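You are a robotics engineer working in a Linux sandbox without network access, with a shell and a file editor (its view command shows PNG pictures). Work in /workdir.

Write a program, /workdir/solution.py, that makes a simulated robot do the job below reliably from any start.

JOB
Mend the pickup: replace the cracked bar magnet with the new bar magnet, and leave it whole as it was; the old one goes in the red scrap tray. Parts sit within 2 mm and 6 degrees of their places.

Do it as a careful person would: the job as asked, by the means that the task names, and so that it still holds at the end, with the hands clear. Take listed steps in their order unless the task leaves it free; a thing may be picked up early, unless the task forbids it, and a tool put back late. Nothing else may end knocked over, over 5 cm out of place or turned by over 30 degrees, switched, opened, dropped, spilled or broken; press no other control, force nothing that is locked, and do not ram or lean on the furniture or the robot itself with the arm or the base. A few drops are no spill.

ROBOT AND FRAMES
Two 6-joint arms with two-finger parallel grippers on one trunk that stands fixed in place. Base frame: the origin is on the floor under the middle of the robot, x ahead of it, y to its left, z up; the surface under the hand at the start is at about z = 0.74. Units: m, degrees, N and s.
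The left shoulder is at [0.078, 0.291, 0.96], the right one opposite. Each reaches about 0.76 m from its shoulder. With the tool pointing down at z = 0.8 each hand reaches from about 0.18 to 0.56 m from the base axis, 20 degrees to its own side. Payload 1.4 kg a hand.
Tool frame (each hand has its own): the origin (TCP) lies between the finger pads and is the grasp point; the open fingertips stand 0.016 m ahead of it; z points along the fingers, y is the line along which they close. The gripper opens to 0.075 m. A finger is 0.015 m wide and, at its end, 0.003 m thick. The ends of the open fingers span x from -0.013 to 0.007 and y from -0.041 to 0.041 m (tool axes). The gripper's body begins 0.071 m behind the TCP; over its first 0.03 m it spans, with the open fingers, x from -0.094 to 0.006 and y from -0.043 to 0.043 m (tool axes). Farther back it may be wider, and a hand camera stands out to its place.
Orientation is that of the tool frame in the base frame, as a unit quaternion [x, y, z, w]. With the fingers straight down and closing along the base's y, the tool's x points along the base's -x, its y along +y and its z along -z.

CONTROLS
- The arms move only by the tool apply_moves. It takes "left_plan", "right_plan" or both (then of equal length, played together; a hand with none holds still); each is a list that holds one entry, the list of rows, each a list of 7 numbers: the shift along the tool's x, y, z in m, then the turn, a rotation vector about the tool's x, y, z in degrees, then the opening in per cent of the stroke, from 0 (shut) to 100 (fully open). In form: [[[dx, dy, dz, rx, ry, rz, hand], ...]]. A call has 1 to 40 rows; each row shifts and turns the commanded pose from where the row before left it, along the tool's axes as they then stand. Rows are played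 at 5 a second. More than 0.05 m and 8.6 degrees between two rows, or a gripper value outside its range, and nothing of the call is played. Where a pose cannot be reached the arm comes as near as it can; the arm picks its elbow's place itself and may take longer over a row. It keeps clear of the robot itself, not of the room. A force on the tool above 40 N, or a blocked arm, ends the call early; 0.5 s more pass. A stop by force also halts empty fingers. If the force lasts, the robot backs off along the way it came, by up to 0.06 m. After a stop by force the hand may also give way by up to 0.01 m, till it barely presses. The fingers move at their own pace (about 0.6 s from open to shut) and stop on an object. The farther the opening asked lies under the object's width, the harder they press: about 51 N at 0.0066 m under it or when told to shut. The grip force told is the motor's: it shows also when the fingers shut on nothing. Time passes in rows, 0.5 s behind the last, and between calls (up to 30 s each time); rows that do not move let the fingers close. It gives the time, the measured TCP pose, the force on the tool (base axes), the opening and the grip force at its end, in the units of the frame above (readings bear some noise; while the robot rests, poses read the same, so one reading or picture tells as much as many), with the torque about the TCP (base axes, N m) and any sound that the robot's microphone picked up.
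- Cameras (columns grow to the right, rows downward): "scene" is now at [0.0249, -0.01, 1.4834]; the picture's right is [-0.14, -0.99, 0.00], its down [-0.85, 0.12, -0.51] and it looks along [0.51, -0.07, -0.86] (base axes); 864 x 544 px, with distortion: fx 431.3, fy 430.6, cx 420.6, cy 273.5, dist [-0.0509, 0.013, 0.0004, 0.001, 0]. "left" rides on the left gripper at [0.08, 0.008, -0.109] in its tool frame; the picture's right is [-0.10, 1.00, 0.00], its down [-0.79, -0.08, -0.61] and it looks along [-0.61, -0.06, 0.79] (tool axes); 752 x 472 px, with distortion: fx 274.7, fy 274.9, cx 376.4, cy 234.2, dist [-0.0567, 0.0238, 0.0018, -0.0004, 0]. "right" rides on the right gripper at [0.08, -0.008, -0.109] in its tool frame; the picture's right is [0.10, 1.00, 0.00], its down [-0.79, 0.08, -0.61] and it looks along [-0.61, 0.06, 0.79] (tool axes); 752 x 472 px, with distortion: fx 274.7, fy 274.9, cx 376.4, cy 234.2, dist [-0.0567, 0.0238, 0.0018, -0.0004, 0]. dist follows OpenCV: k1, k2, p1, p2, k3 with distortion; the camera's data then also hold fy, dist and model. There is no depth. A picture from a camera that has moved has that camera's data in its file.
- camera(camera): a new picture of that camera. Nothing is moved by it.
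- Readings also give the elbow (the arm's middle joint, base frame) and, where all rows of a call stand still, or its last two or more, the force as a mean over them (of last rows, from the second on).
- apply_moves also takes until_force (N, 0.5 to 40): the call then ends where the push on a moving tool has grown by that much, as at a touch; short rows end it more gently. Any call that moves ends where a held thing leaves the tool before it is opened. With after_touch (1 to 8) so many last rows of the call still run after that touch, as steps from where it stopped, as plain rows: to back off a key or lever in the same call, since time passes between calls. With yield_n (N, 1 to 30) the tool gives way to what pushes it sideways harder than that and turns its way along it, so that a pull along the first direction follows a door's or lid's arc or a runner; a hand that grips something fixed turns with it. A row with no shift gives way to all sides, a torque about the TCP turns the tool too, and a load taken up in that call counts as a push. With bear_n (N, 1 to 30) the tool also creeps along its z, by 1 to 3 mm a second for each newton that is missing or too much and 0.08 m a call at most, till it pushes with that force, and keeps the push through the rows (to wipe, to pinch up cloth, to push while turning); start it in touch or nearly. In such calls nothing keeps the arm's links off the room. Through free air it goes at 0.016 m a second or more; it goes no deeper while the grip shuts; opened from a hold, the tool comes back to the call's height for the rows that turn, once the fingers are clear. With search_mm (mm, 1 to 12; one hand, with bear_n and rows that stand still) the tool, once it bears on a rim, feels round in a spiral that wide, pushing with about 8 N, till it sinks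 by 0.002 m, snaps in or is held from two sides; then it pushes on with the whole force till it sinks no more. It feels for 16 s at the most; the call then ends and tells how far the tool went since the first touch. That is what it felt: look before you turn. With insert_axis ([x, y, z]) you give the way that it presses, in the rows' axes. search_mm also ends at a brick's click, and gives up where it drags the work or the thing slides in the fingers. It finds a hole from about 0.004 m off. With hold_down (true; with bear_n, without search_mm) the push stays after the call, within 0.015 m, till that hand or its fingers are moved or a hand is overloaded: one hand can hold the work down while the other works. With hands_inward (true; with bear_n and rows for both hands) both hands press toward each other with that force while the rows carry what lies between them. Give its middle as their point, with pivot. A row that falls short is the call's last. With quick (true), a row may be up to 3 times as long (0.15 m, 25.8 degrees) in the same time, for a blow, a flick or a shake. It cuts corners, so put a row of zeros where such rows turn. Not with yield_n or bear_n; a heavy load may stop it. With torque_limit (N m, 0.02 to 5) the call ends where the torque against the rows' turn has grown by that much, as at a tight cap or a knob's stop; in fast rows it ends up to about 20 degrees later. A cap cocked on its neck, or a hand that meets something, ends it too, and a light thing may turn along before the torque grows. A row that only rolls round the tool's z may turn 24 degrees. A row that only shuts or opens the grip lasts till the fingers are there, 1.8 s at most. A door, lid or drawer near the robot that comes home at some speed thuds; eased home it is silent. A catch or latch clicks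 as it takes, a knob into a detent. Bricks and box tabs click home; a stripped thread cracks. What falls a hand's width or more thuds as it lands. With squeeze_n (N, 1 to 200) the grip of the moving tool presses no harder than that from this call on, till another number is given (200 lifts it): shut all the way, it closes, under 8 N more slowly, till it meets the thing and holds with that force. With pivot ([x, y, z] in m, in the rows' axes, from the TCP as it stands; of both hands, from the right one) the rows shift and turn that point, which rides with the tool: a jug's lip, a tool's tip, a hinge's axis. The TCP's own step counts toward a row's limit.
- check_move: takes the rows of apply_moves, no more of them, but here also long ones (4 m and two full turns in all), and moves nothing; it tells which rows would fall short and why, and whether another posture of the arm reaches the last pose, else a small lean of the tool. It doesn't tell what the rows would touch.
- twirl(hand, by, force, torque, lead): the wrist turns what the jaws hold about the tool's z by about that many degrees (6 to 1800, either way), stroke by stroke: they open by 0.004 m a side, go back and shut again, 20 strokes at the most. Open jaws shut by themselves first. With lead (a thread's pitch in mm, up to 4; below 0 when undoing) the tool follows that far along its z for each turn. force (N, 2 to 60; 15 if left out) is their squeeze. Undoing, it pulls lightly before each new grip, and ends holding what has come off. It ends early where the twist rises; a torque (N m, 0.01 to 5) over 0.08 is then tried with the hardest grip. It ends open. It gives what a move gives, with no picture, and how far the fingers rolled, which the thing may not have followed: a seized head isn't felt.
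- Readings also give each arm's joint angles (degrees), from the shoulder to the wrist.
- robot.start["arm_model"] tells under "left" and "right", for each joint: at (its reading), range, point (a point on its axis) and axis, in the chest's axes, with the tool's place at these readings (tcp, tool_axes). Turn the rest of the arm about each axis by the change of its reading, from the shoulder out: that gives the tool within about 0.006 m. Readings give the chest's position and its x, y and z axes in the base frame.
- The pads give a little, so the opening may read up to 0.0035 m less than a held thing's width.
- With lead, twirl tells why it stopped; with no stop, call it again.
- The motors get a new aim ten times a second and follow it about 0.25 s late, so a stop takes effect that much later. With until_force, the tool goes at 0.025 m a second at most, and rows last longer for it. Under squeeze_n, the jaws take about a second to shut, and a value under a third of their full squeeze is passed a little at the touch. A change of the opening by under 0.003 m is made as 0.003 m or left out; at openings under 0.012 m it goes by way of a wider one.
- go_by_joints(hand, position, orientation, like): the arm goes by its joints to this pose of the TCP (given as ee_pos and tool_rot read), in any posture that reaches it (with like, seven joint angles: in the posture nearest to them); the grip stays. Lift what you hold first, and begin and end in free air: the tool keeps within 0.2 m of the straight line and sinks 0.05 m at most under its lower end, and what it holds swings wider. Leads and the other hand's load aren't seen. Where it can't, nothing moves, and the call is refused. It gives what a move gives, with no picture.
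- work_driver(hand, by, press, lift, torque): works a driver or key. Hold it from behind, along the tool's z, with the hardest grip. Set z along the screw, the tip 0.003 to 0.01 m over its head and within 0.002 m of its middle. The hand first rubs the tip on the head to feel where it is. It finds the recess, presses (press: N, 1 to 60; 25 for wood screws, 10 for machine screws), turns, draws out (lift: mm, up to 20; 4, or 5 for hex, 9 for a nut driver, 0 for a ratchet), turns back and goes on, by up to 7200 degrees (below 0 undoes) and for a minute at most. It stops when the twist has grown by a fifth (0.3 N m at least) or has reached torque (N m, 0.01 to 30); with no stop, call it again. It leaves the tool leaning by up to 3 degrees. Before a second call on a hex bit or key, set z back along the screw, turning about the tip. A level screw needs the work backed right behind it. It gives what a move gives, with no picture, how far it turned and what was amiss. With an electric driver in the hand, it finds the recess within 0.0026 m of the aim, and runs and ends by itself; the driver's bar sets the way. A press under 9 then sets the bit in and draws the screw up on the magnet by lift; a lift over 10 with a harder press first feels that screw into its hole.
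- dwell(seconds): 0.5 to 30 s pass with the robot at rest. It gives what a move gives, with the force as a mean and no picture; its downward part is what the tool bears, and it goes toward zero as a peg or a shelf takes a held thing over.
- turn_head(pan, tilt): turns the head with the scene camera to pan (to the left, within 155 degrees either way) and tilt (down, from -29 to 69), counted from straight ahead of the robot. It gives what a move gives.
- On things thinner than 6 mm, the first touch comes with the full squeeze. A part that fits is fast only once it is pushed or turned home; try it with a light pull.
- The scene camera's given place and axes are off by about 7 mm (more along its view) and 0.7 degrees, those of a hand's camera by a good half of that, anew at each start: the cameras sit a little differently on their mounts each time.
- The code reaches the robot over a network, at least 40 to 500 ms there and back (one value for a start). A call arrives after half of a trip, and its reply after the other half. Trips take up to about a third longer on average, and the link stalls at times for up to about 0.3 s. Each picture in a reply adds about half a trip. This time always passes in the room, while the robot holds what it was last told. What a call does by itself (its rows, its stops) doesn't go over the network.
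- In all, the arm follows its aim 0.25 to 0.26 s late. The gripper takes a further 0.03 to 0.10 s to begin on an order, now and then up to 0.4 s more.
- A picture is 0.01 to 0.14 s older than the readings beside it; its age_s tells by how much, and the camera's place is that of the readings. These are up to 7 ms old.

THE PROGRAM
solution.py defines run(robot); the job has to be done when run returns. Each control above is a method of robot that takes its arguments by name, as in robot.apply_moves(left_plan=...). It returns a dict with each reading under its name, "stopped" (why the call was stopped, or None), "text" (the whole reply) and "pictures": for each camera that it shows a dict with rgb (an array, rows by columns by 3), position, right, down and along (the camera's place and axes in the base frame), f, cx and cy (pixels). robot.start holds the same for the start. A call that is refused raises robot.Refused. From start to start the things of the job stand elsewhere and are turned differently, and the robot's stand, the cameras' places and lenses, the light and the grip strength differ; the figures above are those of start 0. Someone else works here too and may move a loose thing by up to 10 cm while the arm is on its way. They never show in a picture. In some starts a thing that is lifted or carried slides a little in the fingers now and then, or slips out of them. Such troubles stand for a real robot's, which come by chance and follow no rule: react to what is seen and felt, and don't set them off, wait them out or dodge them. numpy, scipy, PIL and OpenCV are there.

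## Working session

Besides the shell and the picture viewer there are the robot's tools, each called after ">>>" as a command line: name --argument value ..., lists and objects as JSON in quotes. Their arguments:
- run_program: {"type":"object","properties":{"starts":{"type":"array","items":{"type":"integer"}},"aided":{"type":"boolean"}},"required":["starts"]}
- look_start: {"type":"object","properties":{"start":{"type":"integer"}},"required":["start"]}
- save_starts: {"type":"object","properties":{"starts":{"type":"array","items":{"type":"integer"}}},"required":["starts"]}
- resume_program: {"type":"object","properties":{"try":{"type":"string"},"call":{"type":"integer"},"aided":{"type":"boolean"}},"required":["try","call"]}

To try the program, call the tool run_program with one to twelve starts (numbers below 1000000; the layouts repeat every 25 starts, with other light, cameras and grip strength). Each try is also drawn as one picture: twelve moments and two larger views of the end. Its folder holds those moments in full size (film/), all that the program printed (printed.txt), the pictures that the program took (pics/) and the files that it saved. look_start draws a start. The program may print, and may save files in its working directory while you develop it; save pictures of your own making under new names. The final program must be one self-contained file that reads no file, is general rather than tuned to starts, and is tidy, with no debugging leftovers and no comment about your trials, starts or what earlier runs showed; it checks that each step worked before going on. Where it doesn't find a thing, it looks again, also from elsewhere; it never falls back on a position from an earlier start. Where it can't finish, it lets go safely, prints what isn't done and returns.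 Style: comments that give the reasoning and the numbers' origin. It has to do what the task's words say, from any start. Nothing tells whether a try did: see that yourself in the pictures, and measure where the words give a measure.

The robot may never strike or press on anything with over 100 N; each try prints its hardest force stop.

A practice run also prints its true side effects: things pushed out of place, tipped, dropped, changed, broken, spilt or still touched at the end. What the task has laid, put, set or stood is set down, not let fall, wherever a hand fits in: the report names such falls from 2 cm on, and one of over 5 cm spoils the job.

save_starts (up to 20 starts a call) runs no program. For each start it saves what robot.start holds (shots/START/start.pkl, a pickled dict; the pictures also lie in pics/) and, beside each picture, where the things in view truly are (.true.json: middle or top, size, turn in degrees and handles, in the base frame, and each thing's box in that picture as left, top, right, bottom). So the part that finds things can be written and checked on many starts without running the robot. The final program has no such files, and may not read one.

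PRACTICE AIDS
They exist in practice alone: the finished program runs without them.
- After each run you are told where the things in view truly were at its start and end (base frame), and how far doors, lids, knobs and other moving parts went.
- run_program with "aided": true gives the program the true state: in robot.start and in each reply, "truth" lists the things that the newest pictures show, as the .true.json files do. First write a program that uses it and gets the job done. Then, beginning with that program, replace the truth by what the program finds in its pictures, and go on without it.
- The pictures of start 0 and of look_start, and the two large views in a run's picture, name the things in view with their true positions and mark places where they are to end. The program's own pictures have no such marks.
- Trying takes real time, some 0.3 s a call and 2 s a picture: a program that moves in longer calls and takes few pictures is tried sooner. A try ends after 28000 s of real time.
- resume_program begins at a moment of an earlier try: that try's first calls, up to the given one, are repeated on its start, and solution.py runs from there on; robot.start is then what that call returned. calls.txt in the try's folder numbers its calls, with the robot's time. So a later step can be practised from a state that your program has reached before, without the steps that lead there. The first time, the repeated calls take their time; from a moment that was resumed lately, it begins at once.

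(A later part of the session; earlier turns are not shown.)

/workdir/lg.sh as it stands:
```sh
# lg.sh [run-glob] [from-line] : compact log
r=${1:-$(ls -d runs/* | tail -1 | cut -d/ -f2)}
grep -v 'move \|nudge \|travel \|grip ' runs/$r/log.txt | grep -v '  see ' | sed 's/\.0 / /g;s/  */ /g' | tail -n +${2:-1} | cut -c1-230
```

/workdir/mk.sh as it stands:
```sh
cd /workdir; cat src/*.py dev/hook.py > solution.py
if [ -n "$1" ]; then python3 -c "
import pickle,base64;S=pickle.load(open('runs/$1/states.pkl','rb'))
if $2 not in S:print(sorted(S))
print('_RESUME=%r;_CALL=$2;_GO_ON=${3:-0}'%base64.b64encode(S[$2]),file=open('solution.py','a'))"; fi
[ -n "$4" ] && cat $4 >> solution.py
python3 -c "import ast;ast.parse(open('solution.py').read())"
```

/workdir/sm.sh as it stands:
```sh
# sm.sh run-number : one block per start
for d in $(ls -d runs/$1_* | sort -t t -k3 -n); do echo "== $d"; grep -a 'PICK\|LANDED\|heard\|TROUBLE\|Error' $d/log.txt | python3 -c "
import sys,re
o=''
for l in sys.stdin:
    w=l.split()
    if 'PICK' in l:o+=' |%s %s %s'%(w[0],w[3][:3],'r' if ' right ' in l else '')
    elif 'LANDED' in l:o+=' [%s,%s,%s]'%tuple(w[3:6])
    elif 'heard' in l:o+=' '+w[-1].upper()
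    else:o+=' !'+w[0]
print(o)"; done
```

>>> run_program --starts '[181,198,222,182,183,184,185,186,187,188,189,190]'

```text
start 181: the program ran to its end; ended at 509 s after 261 calls; force stops 0; side effects: none; picture: runs/074_start181/film.png
truly, at the start (base frame, m): new bar magnet middle [0.35, 0.196, 0.743], turned 58.0 degrees; wound bobbin middle [0.495, 0.18, 0.782], turned -90.0 degrees; pickup cover middle [0.495, 0.18, 0.779], turned -90.0 degrees; red scrap tray top [0.505, -0.11, 0.744], turned -90.0 degrees; magnet rest middle [0.425, 0.01, 0.744], turned -90.0 degrees; red scrap tray middle [0.505, -0.11, 0.752], turned -90.0 degrees; pickup leaflet middle [0.66, 0.283, 0.873], turned -94.0 degrees
truly, at the end (base frame, m): wound bobbin middle [0.495, 0.18, 0.782], turned -89.0 degrees; pickup cover middle [0.495, 0.18, 0.779], turned -89.0 degrees; cracked bar magnet middle [0.506, -0.108, 0.747], turned -180.0 degrees; red scrap tray top [0.505, -0.11, 0.744], turned -90.0 degrees
94 the right hand does not see th  was
Done: the new magnet is in the pickup, and the cracked one is in the scrap tray.

start 198: the program ran to its end; ended at 506 s after 259 calls; force stops 0; side effects: none; picture: runs/074_start198/film.png
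truly, at the start (base frame, m): new bar magnet middle [0.511, -0.033, 0.743], turned 159.0 degrees; pickup cover middle [0.545, 0.08, 0.779], turned -90.0 degrees; red scrap tray top [0.48, -0.187, 0.744], turned 176.0 degrees; magnet rest middle [0.475, -0.09, 0.744], turned -90.0 degrees; red scrap tray middle [0.48, -0.187, 0.752], turned 176.0 degrees
truly, at the end (base frame, m): wound bobbin middle [0.544, 0.08, 0.782], turned -90.0 degrees; pickup cover middle [0.545, 0.08, 0.779], turned -90.0 degrees; cracked bar magnet middle [0.477, -0.188, 0.747], turned -4.0 degrees; red scrap tray top [0.48, -0.187, 0.744], turned 176.0 degrees; red scrap tray middle [0.48, -0.187, 0.752], turned 176.0 degrees; magnet rest middle [0.475, -0.09, 0.744], turned -90.0 degrees
10 the left arm would be too stre 
Done: the new magnet is in the pickup, and the cracked one is in the scrap tray.

start 222: the program ran to its end; ended at 694 s after 320 calls; force stops 0; side effects: none; picture: runs/074_start222/film.png
truly, at the start (base frame, m): new bar magnet middle [0.555, -0.051, 0.743], turned -109.0 degrees; wound bobbin middle [0.545, 0.08, 0.782], turned -90.0 degrees; pickup cover middle [0.545, 0.08, 0.779], turned -90.0 degrees; red scrap tray top [0.486, -0.184, 0.744], turned -10.0 degrees; red scrap tray middle [0.486, -0.184, 0.752], turned -10.0 degrees; magnet rest middle [0.475, -0.09, 0.744], turned -90.0 degrees; pickup leaflet middle [0.698, 0.224, 0.873], turned -91.0 degrees
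truly, at the end (base frame, m): wound bobbin middle [0.545, 0.08, 0.782], turned -90.0 degrees; pickup cover middle [0.545, 0.08, 0.779], turned -89.0 degrees; cracked bar magnet middle [0.487, -0.183, 0.747], turned 80.0 degrees; red scrap tray top [0.486, -0.184, 0.744], turned -10.0 degrees; red scrap tray middle [0.486, -0.184, 0.752], turned -10.0 degrees; magnet rest middle [0.475, -0.09, 0.744], turned -90.0 degrees
Done: the new magnet is in the pickup, and the cracked one is in the scrap tray.

start 182: the program ran to its end; ended at 527 s after 271 calls; force stops 0; side effects: none; picture: runs/074_start182/film.png
truly, at the start (base frame, m): new bar magnet middle [0.359, -0.141, 0.743], turned -127.0 degrees; wound bobbin middle [0.495, 0.08, 0.782], turned -90.0 degrees; pickup cover middle [0.495, 0.08, 0.779], turned -90.0 degrees; red scrap tray top [0.505, -0.21, 0.744], turned -90.0 degrees; magnet rest middle [0.425, -0.09, 0.744], turned -90.0 degrees; red scrap tray middle [0.505, -0.21, 0.752], turned -90.0 degrees
truly, at the end (base frame, m): wound bobbin middle [0.495, 0.081, 0.782], turned -90.0 degrees; pickup cover middle [0.495, 0.08, 0.779], turned -90.0 degrees; cracked bar magnet middle [0.505, -0.21, 0.747], turned 135.0 degrees; red scrap tray top [0.505, -0.21, 0.744], turned -90.0 degrees; red scrap tray middle [0.505, -0.21, 0.752], turned -90.0 degrees; magnet rest middle [0.425, -0.09, 0.744], turned -90.0 degrees
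100 the left hand does not see the 
Done: the new magnet is in the pickup, and the cracked one is in the scrap tray.

start 183: the program ran to its end; ended at 467 s after 242 calls; force stops 0; side effects: none; picture: runs/074_start183/film.png
truly, at the start (base frame, m): new bar magnet middle [0.544, 0.181, 0.743], turned 138.0 degrees; wound bobbin middle [0.495, 0.08, 0.782], turned -90.0 degrees; pickup cover middle [0.495, 0.08, 0.779], turned -90.0 degrees; red scrap tray top [0.505, -0.21, 0.744], turned -90.0 degrees; magnet rest middle [0.425, -0.09, 0.744], turned -90.0 degrees; red scrap tray middle [0.505, -0.21, 0.752], turned -90.0 degrees; pickup leaflet middle [0.695, 0.213, 0.873], turned -89.0 degrees
truly, at the end (base frame, m): wound bobbin middle [0.495, 0.08, 0.782], turned -90.0 degrees; pickup cover middle [0.495, 0.08, 0.779], turned -90.0 degrees; cracked bar magnet middle [0.51, -0.211, 0.747], turned -180.0 degrees; red scrap tray top [0.505, -0.21, 0.744], turned -90.0 degrees; red scrap tray middle [0.505, -0.21, 0.752], turned -90.0 degrees; magnet rest middle [0.425, -0.09, 0.744], turned -90.0 degrees
Done: the new magnet is in the pickup, and the cracked one is in the scrap tray.

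start 184: the program ran to its end; ended at 531 s after 277 calls; force stops 0; side effects: none; picture: runs/074_start184/film.png
truly, at the start (base frame, m): new bar magnet middle [0.54, 0.029, 0.743], turned 33.0 degrees; wound bobbin middle [0.495, 0.13, 0.782], turned -90.0 degrees; pickup cover middle [0.495, 0.13, 0.779], turned -90.0 degrees; red scrap tray top [0.505, -0.16, 0.744], turned -90.0 degrees; magnet rest middle [0.425, -0.04, 0.744], turned -90.0 degrees; red scrap tray middle [0.505, -0.16, 0.752], turned -90.0 degrees; pickup leaflet middle [0.684, 0.294, 0.873], turned -92.0 degrees
truly, at the end (base frame, m): wound bobbin middle [0.495, 0.13, 0.782], turned -90.0 degrees; pickup cover middle [0.495, 0.13, 0.779], turned -90.0 degrees; cracked bar magnet middle [0.504, -0.159, 0.747], turned 0.0 degrees; red scrap tray top [0.505, -0.16, 0.744], turned -90.0 degrees; red scrap tray middle [0.505, -0.16, 0.752], turned -90.0 degrees
191 the left hand does not see the 
Done: the new magnet is in the pickup, and the cracked one is in the scrap tray.

start 185: the program ran to its end; ended at 556 s after 278 calls; force stops 0; side effects: none; picture: runs/074_start185/film.png
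truly, at the start (base frame, m): new bar magnet middle [0.453, 0.052, 0.743], turned -169.0 degrees; wound bobbin middle [0.545, 0.13, 0.782], turned -90.0 degrees; pickup cover middle [0.545, 0.13, 0.779], turned -90.0 degrees; red scrap tray top [0.555, -0.16, 0.744], turned -90.0 degrees; magnet rest middle [0.475, -0.04, 0.744], turned -90.0 degrees; red scrap tray middle [0.555, -0.16, 0.752], turned -90.0 degrees
truly, at the end (base frame, m): wound bobbin middle [0.545, 0.131, 0.782], turned -90.0 degrees; pickup cover middle [0.545, 0.13, 0.779], turned -89.0 degrees; cracked bar magnet middle [0.554, -0.157, 0.747], turned -179.0 degrees; red scrap tray top [0.555, -0.16, 0.744], turned -90.0 degrees
137 the left hand does not see the 
Done: the new magnet is in the pickup, and the cracked one is in the scrap tray.

start 186: the program ran to its end; ended at 466 s after 243 calls; force stops 0; side effects: none; picture: runs/074_start186/film.png
truly, at the start (base frame, m): new bar magnet middle [0.358, 0.087, 0.743], turned 107.0 degrees; wound bobbin middle [0.495, 0.18, 0.782], turned -90.0 degrees; pickup cover middle [0.495, 0.18, 0.779], turned -90.0 degrees; red scrap tray top [0.505, -0.11, 0.744], turned -90.0 degrees; magnet rest middle [0.425, 0.01, 0.744], turned -90.0 degrees; red scrap tray middle [0.505, -0.11, 0.752], turned -90.0 degrees; pickup leaflet middle [0.637, 0.329, 0.873], turned -87.0 degrees
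truly, at the end (base frame, m): wound bobbin middle [0.496, 0.18, 0.782], turned -90.0 degrees; pickup cover middle [0.495, 0.18, 0.779], turned -90.0 degrees; cracked bar magnet middle [0.514, -0.108, 0.747], turned 0.0 degrees; red scrap tray top [0.505, -0.11, 0.744], turned -90.0 degrees; pickup leaflet middle [0.637, 0.329, 0.873], turned -87.0 degrees
Done: the new magnet is in the pickup, and the cracked one is in the scrap tray.

start 187: the program ran to its end; ended at 688 s after 330 calls; force stops 0; side effects: none; picture: runs/074_start187/film.png
truly, at the start (base frame, m): new bar magnet middle [0.384, -0.119, 0.743], turned -163.0 degrees; wound bobbin middle [0.495, 0.13, 0.782], turned -90.0 degrees; pickup cover middle [0.495, 0.13, 0.779], turned -90.0 degrees; red scrap tray top [0.505, -0.16, 0.744], turned -90.0 degrees; magnet rest middle [0.425, -0.04, 0.744], turned -90.0 degrees; red scrap tray middle [0.505, -0.16, 0.752], turned -90.0 degrees
truly, at the end (base frame, m): wound bobbin middle [0.495, 0.13, 0.782], turned -90.0 degrees; pickup cover middle [0.495, 0.13, 0.779], turned -90.0 degrees; cracked bar magnet middle [0.508, -0.159, 0.747], turned -179.0 degrees; red scrap tray top [0.507, -0.162, 0.744], turned -90.0 degrees; red scrap tray middle [0.507, -0.162, 0.752], turned -90.0 degrees; pickup leaflet middle [0.65, 0.258, 0.873], turned -85.0 degrees; magnet rest middle [0.425, -0.04, 0.744], turned -90.0 degrees
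99 the right hand does not see th  was
Done: the new magnet is in the pickup, and the cracked one is in the scrap tray.

start 188: the program ran to its end; ended at 541 s after 266 calls; force stops 0; side effects: none; picture: runs/074_start188/film.png
truly, at the start (base frame, m): new bar magnet middle [0.458, 0.241, 0.743], turned -157.0 degrees; wound bobbin middle [0.545, 0.18, 0.782], turned -90.0 degrees; pickup cover middle [0.545, 0.18, 0.779], turned -90.0 degrees; red scrap tray top [0.555, -0.11, 0.744], turned -90.0 degrees; magnet rest middle [0.475, 0.01, 0.744], turned -90.0 degrees; red scrap tray middle [0.555, -0.11, 0.752], turned -90.0 degrees; pickup leaflet middle [0.716, 0.339, 0.873], turned -87.0 degrees
truly, at the end (base frame, m): wound bobbin middle [0.545, 0.18, 0.782], turned -90.0 degrees; pickup cover middle [0.545, 0.18, 0.779], turned -90.0 degrees; cracked bar magnet middle [0.557, -0.11, 0.747], turned 1.0 degrees; red scrap tray top [0.555, -0.11, 0.744], turned -90.0 degrees
Done: the new magnet is in the pickup, and the cracked one is in the scrap tray.

start 189: the program ran to its end; ended at 560 s after 247 calls; force stops 0; side effects: none; picture: runs/074_start189/film.png
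truly, at the start (base frame, m): new bar magnet middle [0.417, 0.087, 0.743], turned -116.0 degrees; wound bobbin middle [0.545, 0.23, 0.782], turned -90.0 degrees; pickup cover middle [0.545, 0.23, 0.779], turned -90.0 degrees; red scrap tray top [0.555, -0.06, 0.744], turned -90.0 degrees; magnet rest middle [0.475, 0.06, 0.744], turned -90.0 degrees; red scrap tray middle [0.555, -0.06, 0.752], turned -90.0 degrees; pickup leaflet middle [0.702, 0.362, 0.873], turned -86.0 degrees
truly, at the end (base frame, m): wound bobbin middle [0.545, 0.23, 0.782], turned -90.0 degrees; pickup cover middle [0.545, 0.23, 0.779], turned -90.0 degrees; cracked bar magnet middle [0.561, -0.055, 0.747], turned 1.0 degrees; red scrap tray top [0.555, -0.06, 0.744], turned -90.0 degrees
Done: the new magnet is in the pickup, and the cracked one is in the scrap tray.

start 190: the program ran to its end; ended at 480 s after 262 calls; force stops 0; side effects: none; picture: runs/074_start190/film.png
truly, at the start (base frame, m): new bar magnet middle [0.464, 0.058, 0.743], turned -39.0 degrees; wound bobbin middle [0.545, 0.13, 0.782], turned -90.0 degrees; pickup cover middle [0.545, 0.13, 0.779], turned -90.0 degrees; red scrap tray top [0.555, -0.16, 0.744], turned -90.0 degrees; magnet rest middle [0.475, -0.04, 0.744], turned -90.0 degrees; red scrap tray middle [0.555, -0.16, 0.752], turned -90.0 degrees; pickup leaflet middle [0.722, 0.278, 0.873], turned -88.0 degrees
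truly, at the end (base frame, m): wound bobbin middle [0.545, 0.13, 0.782], turned -90.0 degrees; pickup cover middle [0.545, 0.13, 0.779], turned -89.0 degrees; cracked bar magnet middle [0.559, -0.157, 0.747], turned -179.0 degrees; red scrap tray top [0.555, -0.16, 0.744], turned -90.0 degrees; red scrap tray middle [0.555, -0.16, 0.752], turned -90.0 degrees
137 the left hand does not see the 
Done: the new magnet is in the pickup, and the cracked one is in the scrap tray.
```

```bash
cd /workdir; sh sm.sh 074; grep -a "in seat" runs/074_*/log.txt | awk '{n=$(NF-1); if(n=="magnet")n=$(NF-2); s[n]=s[n]" "$NF} END{for(k in s)print k,s[k]}'; grep -a "TROUBLE\|SLID" runs/074_*/log.txt | sed 's/  */ /g;s/runs.074_start//;s/.log.txt//' | cut -c1-140
```

```text
== runs/074_start181
 |4 cov  POP |35 bob  |64 cra  |89 cra r !94 |106 cra r |137 new  [0.1,0.7,-0.2] |182 bob  [0.4,0.7,0.1] |218 cov  [-0.4,-0.3,0.8] SNAP
== runs/074_start182
 |4 cov  POP |36 bob  |65 cra r |96 new  !100 |106 new r |133 new  [-0.0,0.7,-0.2] |169 bob  [0.3,-0.4,0.2] |211 cov  [-2.1,-1.8,1.2] SNAP
== runs/074_start183
 |4 cov  POP |38 bob  |69 cra r |109 new  [-0.8,0.6,-0.3] |154 bob  [-0.6,-0.4,0.9] |191 cov  [0.1,0.0,1.7] SNAP
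== runs/074_start184
 |4 cov  POP |34 bob  |62 cra  |90 cra r |122 new r |149 new  [0.3,0.6,-0.1] |186 bob  !191 |196 bob  [0.2,0.6,-0.1] |230 cov  [-0.1,-0.2,0.9] SNAP
== runs/074_start185
 |4 cov  POP |45 bob  |74 cra  |102 cra r |133 new  !137 |142 new  [0.9,0.5,0.2] |178 bob  [-1.0,-0.1,0.6] |223 cov  [0.9,-0.3,1.1] SNAP
== runs/074_start186
 |4 cov  POP |36 bob  |64 cra  |92 cra r |123 new  [0.1,0.4,-0.9] |165 bob  [-0.2,0.2,-0.4] |200 cov  [0.1,0.1,0.9] SNAP
== runs/074_start187
 |4 cov  POP |37 bob  |67 cra  |94 cra r !99 |104 cra  |137 cra r |170 new r |200 new  [0.5,0.6,-0.0] |243 bob  [0.4,0.7,0.9] |280 cov  [-0.3,0.8,0.3] SNAP
== runs/074_start188
 |4 cov  POP |36 bob  |63 cra  |89 cra r |121 new  [1.0,0.4,-0.7] |168 bob  [0.1,-0.6,0.1] |220 cov  [-0.3,0.6,1.6] SNAP
== runs/074_start189
 |4 cov  POP |35 bob  |68 cra  |94 cra r |127 new  [0.1,-0.2,0.0] |162 bob  [0.1,-0.0,0.2] |200 cov  [-0.1,0.0,0.7] SNAP
== runs/074_start190
 |4 cov  POP |34 bob  |71 cra  |101 cra r |133 new  !137 |142 new  [0.1,-0.6,-0.3] |177 bob  [0.5,0.6,0.1] |216 cov  [0.3,0.1,0.8] SNAP
== runs/074_start198
 |4 cov  !10 |13 cov  POP |44 bob  |70 cra  |94 cra r |125 new  [-0.7,-0.6,0.3] |164 bob  [-0.6,0.3,-0.0] |202 cov  [0.4,0.1,0.4] SNAP
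== runs/074_start222
 |4 cov  POP |45 bob  |74 cra  |108 cra r |139 new r |166 new  [-0.5,-0.4,0.0] |216 bob  [0.7,0.6,0.3] |262 cov  [0.1,-0.1,1.3] SNAP
new  0.64 0.64 0.71 0.60 0.72 0.77 0.51 0.62 0.61 0.82 0.71 0.65
bobbin  0.92 0.97 0.90 0.91 0.93 0.88 0.87 0.91 0.90 0.99 0.92 0.87
cracked  0.43
cover  0.87 0.92 0.87 0.92 0.86 0.95 0.82 0.94 0.96 0.94 0.87 0.82
181: 94 188 TROUBLE the right hand does not see the cracked magnet where it was
182: 55 102 SLID 1.2 0.1 -0.0 0.5 0.8 -0.2 0.71 
182:100 210 TROUBLE the left hand does not see the new magnet where it was
182:151 326 SLID -1.4 0.2 0.0 -0.3 4.4 -0.2 0.79 
183: 97 208 SLID 0.0 0.1 -1.0 -0.1 -0.2 0.2 0.77 
184:191 371 TROUBLE the left hand does not see the bobbin where it was
185: 90 184 SLID -0.0 0.1 -0.7 -0.1 -1.4 0.1 0.59 
185:137 295 TROUBLE the left hand does not see the new magnet where it was
186:153 310 SLID -0.0 -0.1 -0.5 0.1 -1.6 0.1 0.69 
187: 99 221 TROUBLE the right hand does not see the cracked magnet where it was
188: 24 56 SLID -0.1 -0.0 -8.6 -0.5 1.0 0.2 0.64 
188: 79 169 SLID 0.7 -0.2 0.0 0.1 -2.1 0.5 0.81 
188:139 306 SLID 1.0 -0.3 0.0 0.4 -3.2 -0.4 0.89 
189: 27 68 SLID -0.1 0.0 -8.6 0.2 0.8 -0.1 0.72 
190: 60 107 SLID 4.8 -0.4 0.0 0.2 -0.7 -0.1 0.68 
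190:137 268 TROUBLE the left hand does not see the new magnet where it was
190:169 329 SLID -0.0 0.1 -0.3 0.2 -1.6 0.1 0.79 
198: 10 34 TROUBLE the left arm would be too stretched
198: 58 127 SLID 0.0 0.1 -0.1 0.3 1.6 0.0 0.72 
222:155 351 SLID -0.0 -0.0 0.4 1.9 -0.5 0.1 0.62 
222:184 419 SLID -2.1 -0.0 0.0 -0.1 2.8 0.3 0.83 
```

View /workdir/runs/074_start187/film.png

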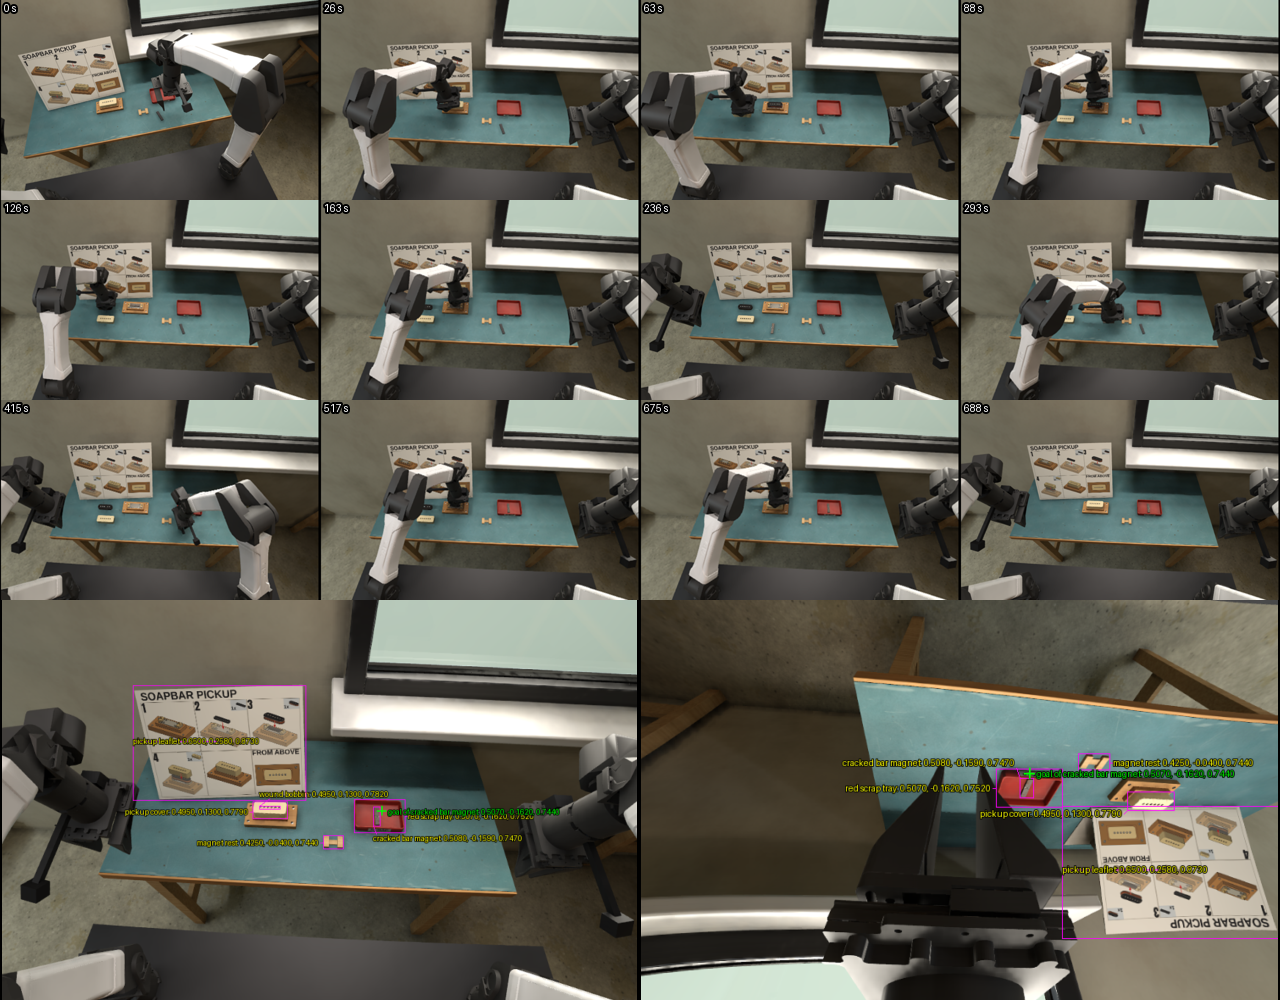

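```bash
cd /workdir; awk '$1>=137 && $1<=171' runs/074_start187/log.txt | sed 's/  */ /g' | cut -c1-150 | tail -42; sh lg.sh 074_start182 | tail -12
```

```text
137 308 see magnet 0.92 -3.2 0.1 -2.6 -0.0 -0.0 0.4
137 308 TRANSFER cracked magnet -> tray
137 308 PICK cracked magnet right lean 30 ends False off 0 way 0 at 380.5 62.8 740.0 0.0 0.0 -89.4
138 317 grip 21.3 -> 21.3
138 317 travel left err -20.9 -0.7 1.6 -2.4 -4.5 -1.5
140 326 travel right err -12.2 -7.8 2.8 -3.7 4.0 0.6
142 334 see magnet 0.86 4.5 -2.2 12.7 -0.0 0.0 0.4
145 340 nudge -2.7 5.7 -4.0 | 1.1 -1.0 0.1 left 2.3 -2.1 -1.2 | 0.0 -0.8 -0.3 F 0.6 1.1 0.6
147 343 nudge -1.9 -2.0 -9.0 | 0.0 -0.8 0.0 left 0.6 -0.5 1.0 | -0.5 -0.3 -0.0 F 1.0 0.8 0.2
149 345 nudge -1.6 -2.9 -6.8 | -0.5 -0.3 -0.0 left -0.8 1.5 0.3 | -0.6 -0.2 0.3 F 0.1 0.6 -0.4
150 345 steer -4.3 -5.8 h27 y-0.1 | -1.2 -0.1 h24 y-0.0 | 0.2 0.7 h13 y0.0 | 0.0 1.5 h5 y0.0 m0.69 tilt 0.6 0.2 elbow 93
151 348 nudge -2.0 -4.4 -10.2 | -0.6 -0.2 -0.0 left -0.2 -2.0 -3.9 | -2.2 0.3 0.3 F 0.3 -0.4 5.5
152 350 grip 0.0 -> 11.5
154 352 see magnet 0.71 2.4 0.1 -0.0 -0.0 -1.9 0.1
155 355 move 0.0 0.0 20.0 | -0.0 -0.0 0.0 left -0.2 0.6 1.7 | -0.3 0.1 0.1 F 0.5 -0.6 -1.1
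156 355 LAY 485.2 -148.1 744.0 0.0 0.0 179.5
156 355 travel right err -12.2 -7.8 -8.1 -3.7 4.0 0.6
159 364 see tray 0.72 16.2 7.6 6.0 1.4 -1.1 1.8
159 364 travel right err -18.0 8.2 -13.2 -2.5 5.4 -1.1
161 368 see tray 0.72 -2.7 -0.5 -1.0 0.1 0.1 0.5
162 371 move 2.2 1.4 -22.4 | 0.2 -0.4 0.5 left -2.5 -0.0 -2.1 | -0.0 -0.1 0.4 F 0.1 0.0 0.2
164 375 nudge -1.9 -0.7 -5.2 | 1.7 -4.3 -0.3 left 1.0 -0.4 1.0 | 1.3 -3.7 -0.2 F 0.3 0.2 1.1
165 378 nudge 3.2 0.4 -3.5 | 1.3 -3.7 -0.2 left -2.8 1.2 -1.9 | -0.1 -0.6 0.3 F 0.0 0.5 2.5
166 380 nudge -2.8 1.2 -6.4 | -0.1 -0.6 0.3 left -6.0 -2.8 -5.7 | -2.0 5.0 -0.1 F -0.1 -1.5 4.6
168 384 grip 21.3 -> 21.6
169 386 move -0.0 -1.1 25.6 | -0.0 -0.0 -0.0 left -1.9 2.1 -1.3 | -0.1 0.3 0.4 F -0.2 0.6 -1.5
170 386 see magnet 0.76 -0.0 4.2 1.7 0.0 -0.0 -0.4
170 386 TRANSFER new magnet -> pickup
170 386 PICK new magnet right lean 10 ends False off 0 way 0 at 367.6 -109.2 740.0 -0.0 -0.0 -162.7
171 393 grip 21.3 -> 21.6
171 393 travel right err -17.5 5.7 -13.8 -2.5 5.5 -1.6
211 418 in seat bobbin 0.97
211 418 TRANSFER cover -> pickup
211 418 PICK cover left lean 10 ends False off 0 way 0 at 407.9 198.4 740 -0 -0 -90.7
221 435 steer 0.1 -0.3 h22 y-0.2 | -0.8 -0 h14 y-0.1 | 0.3 0.3 h6 y-0.1 m0.87 tilt 0.7 2.5 elbow 109
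229 447 INSERT
252 479 steer -3.3 -1.7 h24 y0 | -0.9 -0.6 h21 y-0 | 1.1 0.1 h11 y0 | 0.8 0.4 h4 y-0 | 1.3 1 h13 y0.1 | -0.6 1.4 h10 y-0.1 | -0.6 0.8 h7 y0.2 | -1.2 -1.1 h6 y0.2 | 1.2 -0.8 h4 y-0.2 | 0.7 0.6 h4 y-0.1 m0.84 tilt 1.2 0.6 elbow 54
258 490 LANDED -2.1 -1.8 1.2 -0.4 1.2 0.1 
261 504 heard: snap
266 515 in seat cover 0.92
271 527 ODD 
271 527 SURVEY body 0 0 0; pickup 513 82 -90; leaflet 601 252 -85; tray 523 -211 -90; rest 442 -89 -90; new magnet 513 82 -90; bobbin 513 82 -90; cover 513 82 -90; sill 533 79 -90
271 527 END cpu 47
```

```bash
cd /workdir; cat dev/fake.py; sh mk.sh; cat dev/fake.py >> solution.py; echo '_SEED=7;_PROB=lambda name,seated:0.4 if name=="bobbin" else 0.15;_DIST=(.005,.14)' >> solution.py
```

```text
# ---- dev: drop the held part on the way (open the fingers), as a stand-in for a slip
_FK=dict(n=0,at=None,d=None,rng=None,J=None,seen=set())
_pick0=Job.pick
def _pick1(J,name,grasp):
    _FK['at']=None;_pick0(J,name,grasp)
    if _FK['rng'] is None:_FK['rng']=np.random.default_rng(int(abs(J.robot.start['left_ee_pos'][0]*1e4+J.robot.start['pictures']['scene']['f']*1e3))+_SEED)
    key=(name,J.bench.over('pickup',J.bench.place[name]))
    if key not in _FK['seen'] and _FK['rng'].random()<_PROB(*key):
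        _FK.update(at=grasp.arm.reading[:2,3].copy(),d=_FK['rng'].uniform(*_DIST),J=J)
    _FK['seen'].add(key)
Job.pick=_pick1
_play0=Arm.play
def _play1(A,aims,**kw):
    if _FK['at'] is not None and _FK['J'].held and not kw:
        far=[k for k,q in enumerate(aims) if norm(A.forward(q)[0][:2,3]-_FK['at'])>_FK['d']]
        if far:
            k=far[0];aims=aims[:k+2];_FK['at']=None;name,g,_=_FK['J'].held
            poses=[A.forward(q)[0] for q in [A.aim,*aims]]
            rows=[[*(twist(inv(a)@b)/(1,1,1,DEG,DEG,DEG)).tolist(),A.grip if i<k-1 else (g.width+.008)/.075*100] for i,(a,b) in enumerate(zip(poses,poses[1:]))]
            A.read(A.robot.apply_moves(**{A.hand+'_plan':[rows+[[0]*6+[rows[-1][6]]]*2+[[0]*7]*3]}));A.aim=aims[-1].copy()
            _say('FAKE SLIP',name,'%.0f'%(1000*_FK['d']));_FK['n']+=1
            raise Trouble('the held thing left the tool (fake)')
    _play0(A,aims,**kw)
Arm.play=_play1
_SEED=0;_PROB=lambda name,seated:1.0*seated;_DIST=(.02,.08)
```

>>> run_program --starts '[100,103,106,109,112,115,118,121]' --aided true

```text
start 100: the program ran to its end; ended at 672 s after 324 calls; force stops 0; side effects: none; picture: runs/075_start100/film.png
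truly, at the start (base frame, m): new bar magnet middle [0.382, 0.03, 0.743], turned 75.0 degrees; wound bobbin middle [0.495, 0.08, 0.782], turned -90.0 degrees; pickup cover middle [0.495, 0.08, 0.779], turned -90.0 degrees; red scrap tray top [0.505, -0.21, 0.744], turned -90.0 degrees; magnet rest middle [0.425, -0.09, 0.744], turned -90.0 degrees; red scrap tray middle [0.505, -0.21, 0.752], turned -90.0 degrees
truly, at the end (base frame, m): wound bobbin middle [0.495, 0.08, 0.782], turned -90.0 degrees; pickup cover middle [0.495, 0.08, 0.779], turned -90.0 degrees; cracked bar magnet middle [0.504, -0.207, 0.747], turned 135.0 degrees; red scrap tray top [0.506, -0.21, 0.744], turned -90.0 degrees; red scrap tray middle [0.506, -0.21, 0.752], turned -90.0 degrees; magnet rest middle [0.425, -0.09, 0.744], turned -90.0 degrees
57 the held thing left the tool ( 
84 the fingers missed the bobbin 
189 the held thing left the tool ( 
200 the bobbin has been moved to w n another way
Done: the new magnet is in the pickup, and the cracked one is in the scrap tray.

start 103: the program ran to its end; ended at 574 s after 278 calls; force stops 0; side effects: none; picture: runs/075_start103/film.png
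truly, at the start (base frame, m): new bar magnet middle [0.404, 0.084, 0.743], turned 59.0 degrees; wound bobbin middle [0.545, 0.13, 0.782], turned -90.0 degrees; pickup cover middle [0.545, 0.13, 0.779], turned -90.0 degrees; red scrap tray top [0.555, -0.16, 0.744], turned -90.0 degrees; magnet rest middle [0.475, -0.04, 0.744], turned -90.0 degrees; red scrap tray middle [0.555, -0.16, 0.752], turned -90.0 degrees
truly, at the end (base frame, m): wound bobbin middle [0.545, 0.13, 0.782], turned -90.0 degrees; pickup cover middle [0.545, 0.13, 0.779], turned -90.0 degrees; cracked bar magnet middle [0.558, -0.158, 0.747], turned -179.0 degrees; red scrap tray top [0.555, -0.16, 0.744], turned -90.0 degrees
53 the held thing left the tool ( 
186 the fingers missed the bobbin 
Done: the new magnet is in the pickup, and the cracked one is in the scrap tray.

start 106: the program ran to its end; ended at 1132 s after 422 calls; force stops 0; side effects: none; picture: runs/075_start106/film.png
truly, at the start (base frame, m): new bar magnet middle [0.35, 0.196, 0.743], turned 58.0 degrees; wound bobbin middle [0.495, 0.18, 0.782], turned -90.0 degrees; pickup cover middle [0.495, 0.18, 0.779], turned -90.0 degrees; red scrap tray top [0.505, -0.11, 0.744], turned -90.0 degrees; magnet rest middle [0.425, 0.01, 0.744], turned -90.0 degrees; red scrap tray middle [0.505, -0.11, 0.752], turned -90.0 degrees; pickup leaflet middle [0.66, 0.283, 0.873], turned -94.0 degrees
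truly, at the end (base frame, m): new bar magnet middle [0.496, 0.181, 0.773], turned -90.0 degrees; wound bobbin middle [0.435, 0.189, 0.754], turned -79.0 degrees; pickup cover middle [0.394, 0.31, 0.751], turned -90.0 degrees; cracked bar magnet middle [0.508, -0.105, 0.747], turned -179.0 degrees; red scrap tray top [0.505, -0.111, 0.744], turned -90.0 degrees; red scrap tray middle [0.505, -0.111, 0.752], turned -90.0 degrees
53 the held thing left the tool ( 
210 the left hand does not see the 
267 the fingers do not get down th 
293 the fingers missed the bobbin 
319 the fingers missed the bobbin 
333 the left hand does not see the 
345 the left hand does not see the 
359 the left hand does not see the 
371 the left hand does not see the 
385 the left hand does not see the 
397 the left hand does not see the 
411 the left hand does not see the 
421 the left arm stopped: out of r 
Not finished: the pickup is not put together again; the left arm stopped: out of reach

start 109: the program ran to its end; ended at 502 s after 276 calls; force stops 0; side effects: none; picture: runs/075_start109/film.png
truly, at the start (base frame, m): new bar magnet middle [0.54, 0.029, 0.743], turned 33.0 degrees; wound bobbin middle [0.495, 0.13, 0.782], turned -90.0 degrees; pickup cover middle [0.495, 0.13, 0.779], turned -90.0 degrees; red scrap tray top [0.505, -0.16, 0.744], turned -90.0 degrees; magnet rest middle [0.425, -0.04, 0.744], turned -90.0 degrees; red scrap tray middle [0.505, -0.16, 0.752], turned -90.0 degrees; pickup leaflet middle [0.684, 0.294, 0.873], turned -92.0 degrees
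truly, at the end (base frame, m): wound bobbin middle [0.495, 0.13, 0.782], turned -90.0 degrees; pickup cover middle [0.495, 0.13, 0.779], turned -90.0 degrees; cracked bar magnet middle [0.507, -0.16, 0.747], turned 1.0 degrees; red scrap tray top [0.505, -0.16, 0.744], turned -90.0 degrees; red scrap tray middle [0.505, -0.16, 0.752], turned -90.0 degrees
Done: the new magnet is in the pickup, and the cracked one is in the scrap tray.

start 112: the program ran to its end; ended at 772 s after 397 calls; force stops 0; side effects: none; picture: runs/075_start112/film.png
truly, at the start (base frame, m): new bar magnet middle [0.384, -0.119, 0.743], turned -163.0 degrees; wound bobbin middle [0.495, 0.13, 0.782], turned -90.0 degrees; pickup cover middle [0.495, 0.13, 0.779], turned -90.0 degrees; red scrap tray top [0.505, -0.16, 0.744], turned -90.0 degrees; magnet rest middle [0.425, -0.04, 0.744], turned -90.0 degrees; red scrap tray middle [0.505, -0.16, 0.752], turned -90.0 degrees
truly, at the end (base frame, m): wound bobbin middle [0.495, 0.13, 0.782], turned -90.0 degrees; pickup cover middle [0.495, 0.13, 0.779], turned 91.0 degrees; cracked bar magnet middle [0.511, -0.155, 0.747], turned 1.0 degrees; red scrap tray top [0.505, -0.16, 0.744], turned -90.0 degrees; red scrap tray middle [0.505, -0.16, 0.752], turned -90.0 degrees; magnet rest middle [0.425, -0.04, 0.744], turned -90.0 degrees
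26 the held thing left the tool ( 
94 the cracked magnet has been mo  taken in another wa
Done: the new magnet is in the pickup, and the cracked one is in the scrap tray.

start 115: the program ran to its end; ended at 552 s after 294 calls; force stops 0; side effects: none; picture: runs/075_start115/film.png
truly, at the start (base frame, m): new bar magnet middle [0.464, 0.058, 0.743], turned -39.0 degrees; wound bobbin middle [0.545, 0.13, 0.782], turned -90.0 degrees; pickup cover middle [0.545, 0.13, 0.779], turned -90.0 degrees; red scrap tray top [0.555, -0.16, 0.744], turned -90.0 degrees; magnet rest middle [0.475, -0.04, 0.744], turned -90.0 degrees; red scrap tray middle [0.555, -0.16, 0.752], turned -90.0 degrees
truly, at the end (base frame, m): wound bobbin middle [0.546, 0.13, 0.782], turned -90.0 degrees; pickup cover middle [0.545, 0.13, 0.779], turned -90.0 degrees; cracked bar magnet middle [0.561, -0.157, 0.747], turned 0.0 degrees; red scrap tray top [0.556, -0.16, 0.744], turned -90.0 degrees
180 the held thing left the tool ( 
Done: the new magnet is in the pickup, and the cracked one is in the scrap tray.

start 118: the program ran to its end; ended at 215 s after 90 calls; force stops 0; side effects: none; picture: runs/075_start118/film.png
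truly, at the start (base frame, m): new bar magnet middle [0.503, 0.016, 0.743], turned -116.0 degrees; wound bobbin middle [0.495, 0.13, 0.782], turned -90.0 degrees; pickup cover middle [0.495, 0.13, 0.779], turned -90.0 degrees; red scrap tray top [0.505, -0.16, 0.744], turned -90.0 degrees; magnet rest middle [0.425, -0.04, 0.744], turned -90.0 degrees; red scrap tray middle [0.505, -0.16, 0.752], turned -90.0 degrees; pickup leaflet middle [0.69, 0.246, 0.873], turned -90.0 degrees
truly, at the end (base frame, m): new bar magnet middle [0.503, 0.016, 0.743], turned -116.0 degrees; wound bobbin middle [0.414, 0.155, 0.746], turned -64.0 degrees; pickup cover middle [0.402, 0.255, 0.751], turned -89.0 degrees; cracked bar magnet middle [0.495, 0.13, 0.773], turned -90.0 degrees; red scrap tray top [0.505, -0.16, 0.744], turned -90.0 degrees; red scrap tray middle [0.505, -0.16, 0.752], turned -90.0 degrees
53 the held thing left the tool ( 
75 the cracked magnet cannot be f 
EXC IndexError('index -1 is out of bounds for axis 0 with size 0')

start 121: the program ran to its end; ended at 456 s after 243 calls; force stops 0; side effects: none; picture: runs/075_start121/film.png
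truly, at the start (base frame, m): new bar magnet middle [0.467, 0.058, 0.743], turned -72.0 degrees; wound bobbin middle [0.545, 0.08, 0.782], turned -90.0 degrees; pickup cover middle [0.545, 0.08, 0.779], turned -90.0 degrees; red scrap tray top [0.498, -0.187, 0.744], turned 0.0 degrees; magnet rest middle [0.475, -0.09, 0.744], turned -90.0 degrees; red scrap tray middle [0.498, -0.187, 0.752], turned 0.0 degrees
truly, at the end (base frame, m): wound bobbin middle [0.545, 0.08, 0.782], turned -90.0 degrees; pickup cover middle [0.545, 0.08, 0.779], turned -89.0 degrees; cracked bar magnet middle [0.5, -0.187, 0.747], turned 0.0 degrees; red scrap tray top [0.498, -0.187, 0.744], turned 0.0 degrees; red scrap tray middle [0.498, -0.187, 0.752], turned 0.0 degrees; magnet rest middle [0.475, -0.09, 0.744], turned -90.0 degrees
Done: the new magnet is in the pickup, and the cracked one is in the scrap tray.
```

```bash
cd /workdir; sh lg.sh 075_start118 | tail -42 | cut -c1-260; echo; sh lg.sh 075_start106 | sed -n '/FAKE/,$p' | grep -v "ODD $" | head -70 | cut -c1-200
```

```text
 self.inspect(next(iter(self.unsure)))
 ~~~~~~~~~~~~^^^^^^^^^^^^^^^^^^^^^^^^^
 File "solution.py", line 1773, in g
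 return f(J,*a)
 File "solution.py", line 1694, in g
 return f(s,*a,**kw)
 File "solution.py", line 1279, in inspect
 for merit, way, pose in self.make_out(picture, name): # a guess that has misled counts for less
 ~~~~~~~~~~~~~^^^^^^^^^^^^^^^
 File "solution.py", line 1699, in g
 r=f(s,*a,**kw);_say(show(s,r,*a,**kw));return r
 File "solution.py", line 1733, in g
 try:return f(*a)
 ~^^^^
 File "solution.py", line 1237, in make_out
 bench, view = self.bench, Survey(picture)
 ~~~~~~^^^^^^^^^
 File "solution.py", line 673, in __init__
 warmth = warmth - np.percentile(warmth[ahead], 20)
 ~~~~~~~~~~~~~^^^^^^^^^^^^^^^^^^^
 return _quantile_unchecked(
 a, q, axis, out, overwrite_input, method, keepdims, weights)
 return _ureduce(a,
 func=_quantile_ureduce_func,
 ...<5 lines>...
 overwrite_input=overwrite_input,
 method=method)
 r = func(a, **kwargs)
 result = _quantile(arr,
 quantiles=q,
 ...<2 lines>...
 out=out,
 weights=wgt)
 slices_having_nans = np.isnan(arr[-1, ...])
 ~~~^^^^^^^^^
IndexError: index -1 is out of bounds for axis 0 with size 0
 90 215 END cpu 57

 53 102 FAKE SLIP bobbin 65
 53 102 TROUBLE the held thing left the tool (fake)
 57 112 ODD bobbin TRUE 505 282 z 14 yaw -67 tilt 13.0
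 57 112 SURVEY body 0 0 0; pickup 495 170 -90; leaflet 586 278 -95; tray 503 -122 -90; rest 424 -1 -90; new magnet 349 187 -122; cracked magnet 495 170 -90; bobbin 511 275 -55; cover 394 301 -91; sill
 57 112 INSPECT bobbin 511.1 274.8 740 0 0 -54.7
 60 126 in seat bobbin 0.38
 60 126 MADE OUT bobbin merit 0.62 way 0 511.6 273.8 740 0 0 -58.3 TRUE 505 282 z 14 yaw -67 tilt 13.0
 60 126 TRANSFER cracked magnet -> tray
 60 126 PICK cracked magnet left lean 10 ends False off 0 way 0 at 495.2 169.6 769.5 -0 -0 -90.4
 69 162 steer -2.3 0.6 h23 y-0.3 | 0.2 -0.4 h17 y0.2 | 0.3 -1.5 h6 y-0.1 m0.76 tilt 0 0.5 elbow 76
 76 173 LAY 380 -90 740 -0 -0 -90.0
 86 193 TRANSFER cracked magnet -> tray
 86 193 PICK cracked magnet right lean 30 ends False off 0 way 0 at 379.9 -87.3 740 -0 -0 -90.6
 97 224 steer 0.4 0 h25 y0.1 | -0.9 0.7 h15 y-0 | -0.5 0.4 h8 y-0.1 m0.84 tilt -0.5 2.2 elbow 113
103 233 LAY 503.4 -122.2 744 -0 -0 -179.9
117 261 TRANSFER new magnet -> pickup
117 261 PICK new magnet left lean 10 ends False off 0 way 0 at 349.2 186.7 740 -0 -0 -122.1
127 284 steer -1.3 -0.3 h24 y0.1 | 1.7 0.4 h15 y0.4 | -1.2 0.5 h5 y0 m0.78 tilt 0.9 1.8 elbow 122
134 295 INSERT
147 319 steer -0.9 0.3 h24 y-0.1 | 0.3 -0.3 h16 y0.3 | -0 -0.9 h6 y-0.5 | -0.5 -0.9 h6 y0.3 | 0.1 -0.5 h5 y0.2 m0.81 tilt -0.4 0.8 elbow 75
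150 323 LANDED 0.5 0 0.1 0.5 0.5 -0.2 TRUE 495 180 z 33 yaw -90 tilt 1.0
154 329 in seat new magnet 0.60
154 329 TRANSFER bobbin -> pickup
154 329 PICK bobbin left lean 15 ends False off 0 way 0 at 511.6 273.8 740 0 0 -58.3
165 344 steer -0.7 1.9 h25 y1.2 | -0.1 1 h19 y0.4 | -2.1 0.9 h6 y-0.2 | -0.4 -0.6 h5 y0.1 m0.70 tilt 1.7 0.5 elbow 85
175 362 INSERT
186 378 steer -0.1 0.7 h26 y-0.3 | -1.1 -0 h16 y0 | 0.5 -0.6 h7 y0 | -0.4 -0.4 h5 y0.2 m0.83 tilt -0.5 1.5 elbow 75
191 387 LANDED -0.5 1.6 -2.8 0.3 -0.4 0.1 TRUE 496 187 z 47 yaw -89 tilt 7.0
195 393 in seat bobbin 0.46
195 393 INSPECT bobbin 495.2 169.6 776 -0 -0 -90.4
198 401 in seat bobbin 0.24
198 401 MADE OUT bobbin merit 0.50 way 1 497.3 176.3 776.8 2.5 1.1 86.4 TRUE 496 187 z 47 yaw -89 tilt 7.0
201 408 in seat bobbin 0.28
201 408 MADE OUT bobbin merit 0.00 way 0 0 0 0 0 0 0 TRUE 496 187 z 47 yaw -89 tilt 7.0
204 419 in seat bobbin 0.46
204 419 MADE OUT bobbin merit 0.46 way 0 495.2 169.6 776 -0 -0 -90.4 TRUE 496 187 z 47 yaw -89 tilt 7.0
207 426 in seat bobbin 0.49
207 426 MADE OUT bobbin merit 0.49 way 0 495.2 169.6 776 -0 -0 -90.4 TRUE 496 187 z 47 yaw -89 tilt 7.0
207 426 TRANSFER bobbin -> table
207 426 PICK bobbin left lean 10 ends False off 0 way 1 at 497.3 176.3 776.8 2.5 1.1 86.4
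210 437 TROUBLE the left hand does not see the bobbin where it was
217 461 ODD bobbin TRUE 496 187 z 47 yaw -89 tilt 7.0
217 461 SURVEY body 0 0 0; pickup 495 170 -90; leaflet 584 279 -95; tray 502 -122 -90; rest 422 0 -90; new magnet 495 170 -90; bobbin 497 176 86; cover 392 301 -91; sill 500 171 -90
217 461 INSPECT bobbin 497.3 176.3 776.8 2.5 1.1 86.4
220 474 in seat bobbin 0.16
220 474 MADE OUT bobbin merit 0.53 way 2 503.3 177.9 774.6 -16.4 14.7 -94.8 TRUE 496 187 z 47 yaw -89 tilt 7.0
223 481 in seat bobbin 0.32
223 481 MADE OUT bobbin merit 0.49 way 1 497.1 176.2 775.4 0.3 -2.1 87 TRUE 496 187 z 47 yaw -89 tilt 7.0
226 492 in seat bobbin 0.52
226 492 MADE OUT bobbin merit 0.53 way 0 495.9 174.6 776.1 5.1 0.2 -89 TRUE 496 187 z 47 yaw -89 tilt 7.0
229 500 in seat bobbin 0.52
229 500 MADE OUT bobbin merit 0.52 way 0 495.2 169.6 776 -0 -0 -90.4 TRUE 496 187 z 47 yaw -89 tilt 7.0
229 500 TRANSFER bobbin -> table
229 500 DRAG bobbin left lean 25 by -95 0.7 0 0 0 0.0
236 521 steer 3.4 0 h23 y0.2 | 1.8 0.4 h9 y-0.3 m0.75 tilt -0.9 0.6 elbow 58
241 534 INSPECT bobbin 404 177.3 774.6 14.1 16.3 85.1
244 537 in seat bobbin 0.38
244 537 MADE OUT bobbin merit 0.52 way 1 436.7 179.3 740 0 0 -80 TRUE 435 189 z 14 yaw -79 tilt 90.0
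247 544 in seat bobbin 0.40
247 544 MADE OUT bobbin merit 0.50 way 1 437.1 179.2 740 0 0 -79.9 TRUE 435 189 z 14 yaw -79 tilt 90.0
250 555 in seat bobbin 0.42
250 555 MADE OUT bobbin merit 0.36 way 2 289.7 220.2 740 -0 -0 -90.6 TRUE 435 189 z 14 yaw -79 tilt 90.0
253 562 in seat bobbin 0.36
253 562 MADE OUT bobbin merit 0.41 way 0 294.6 202.7 740 -0 -0 -91 TRUE 435 189 z 14 yaw -79 tilt 90.0
253 562 TRANSFER bobbin -> upright
253 562 PICK bobbin left lean 10 ends False off 0 way 1 at 436.7 179.3 740 0 0 -80.0
264 599 steer 8 -14.3 h27 y0.5 | 1.5 -0.4 h24 y0.1 | -3.5 -0 h14 y0.2 | 0.8 0.6 h7 y0.1 m0.49 tilt 1.2 2.8 elbow 91
267 604 TROUBLE the fingers do not get down the sides of the bobbin
272 616 ODD bobbin TRUE 435 189 z 14 yaw -79 tilt 90.0
272 616 SURVEY body 0 0 0; pickup 495 170 -90; leaflet 586 278 -95; tray 504 -123 -90; rest 423 -1 -90; new magnet 495 170 -90; bobbin 630 -262 -90; cover 394 301 -91; sill 500 171 -90
```

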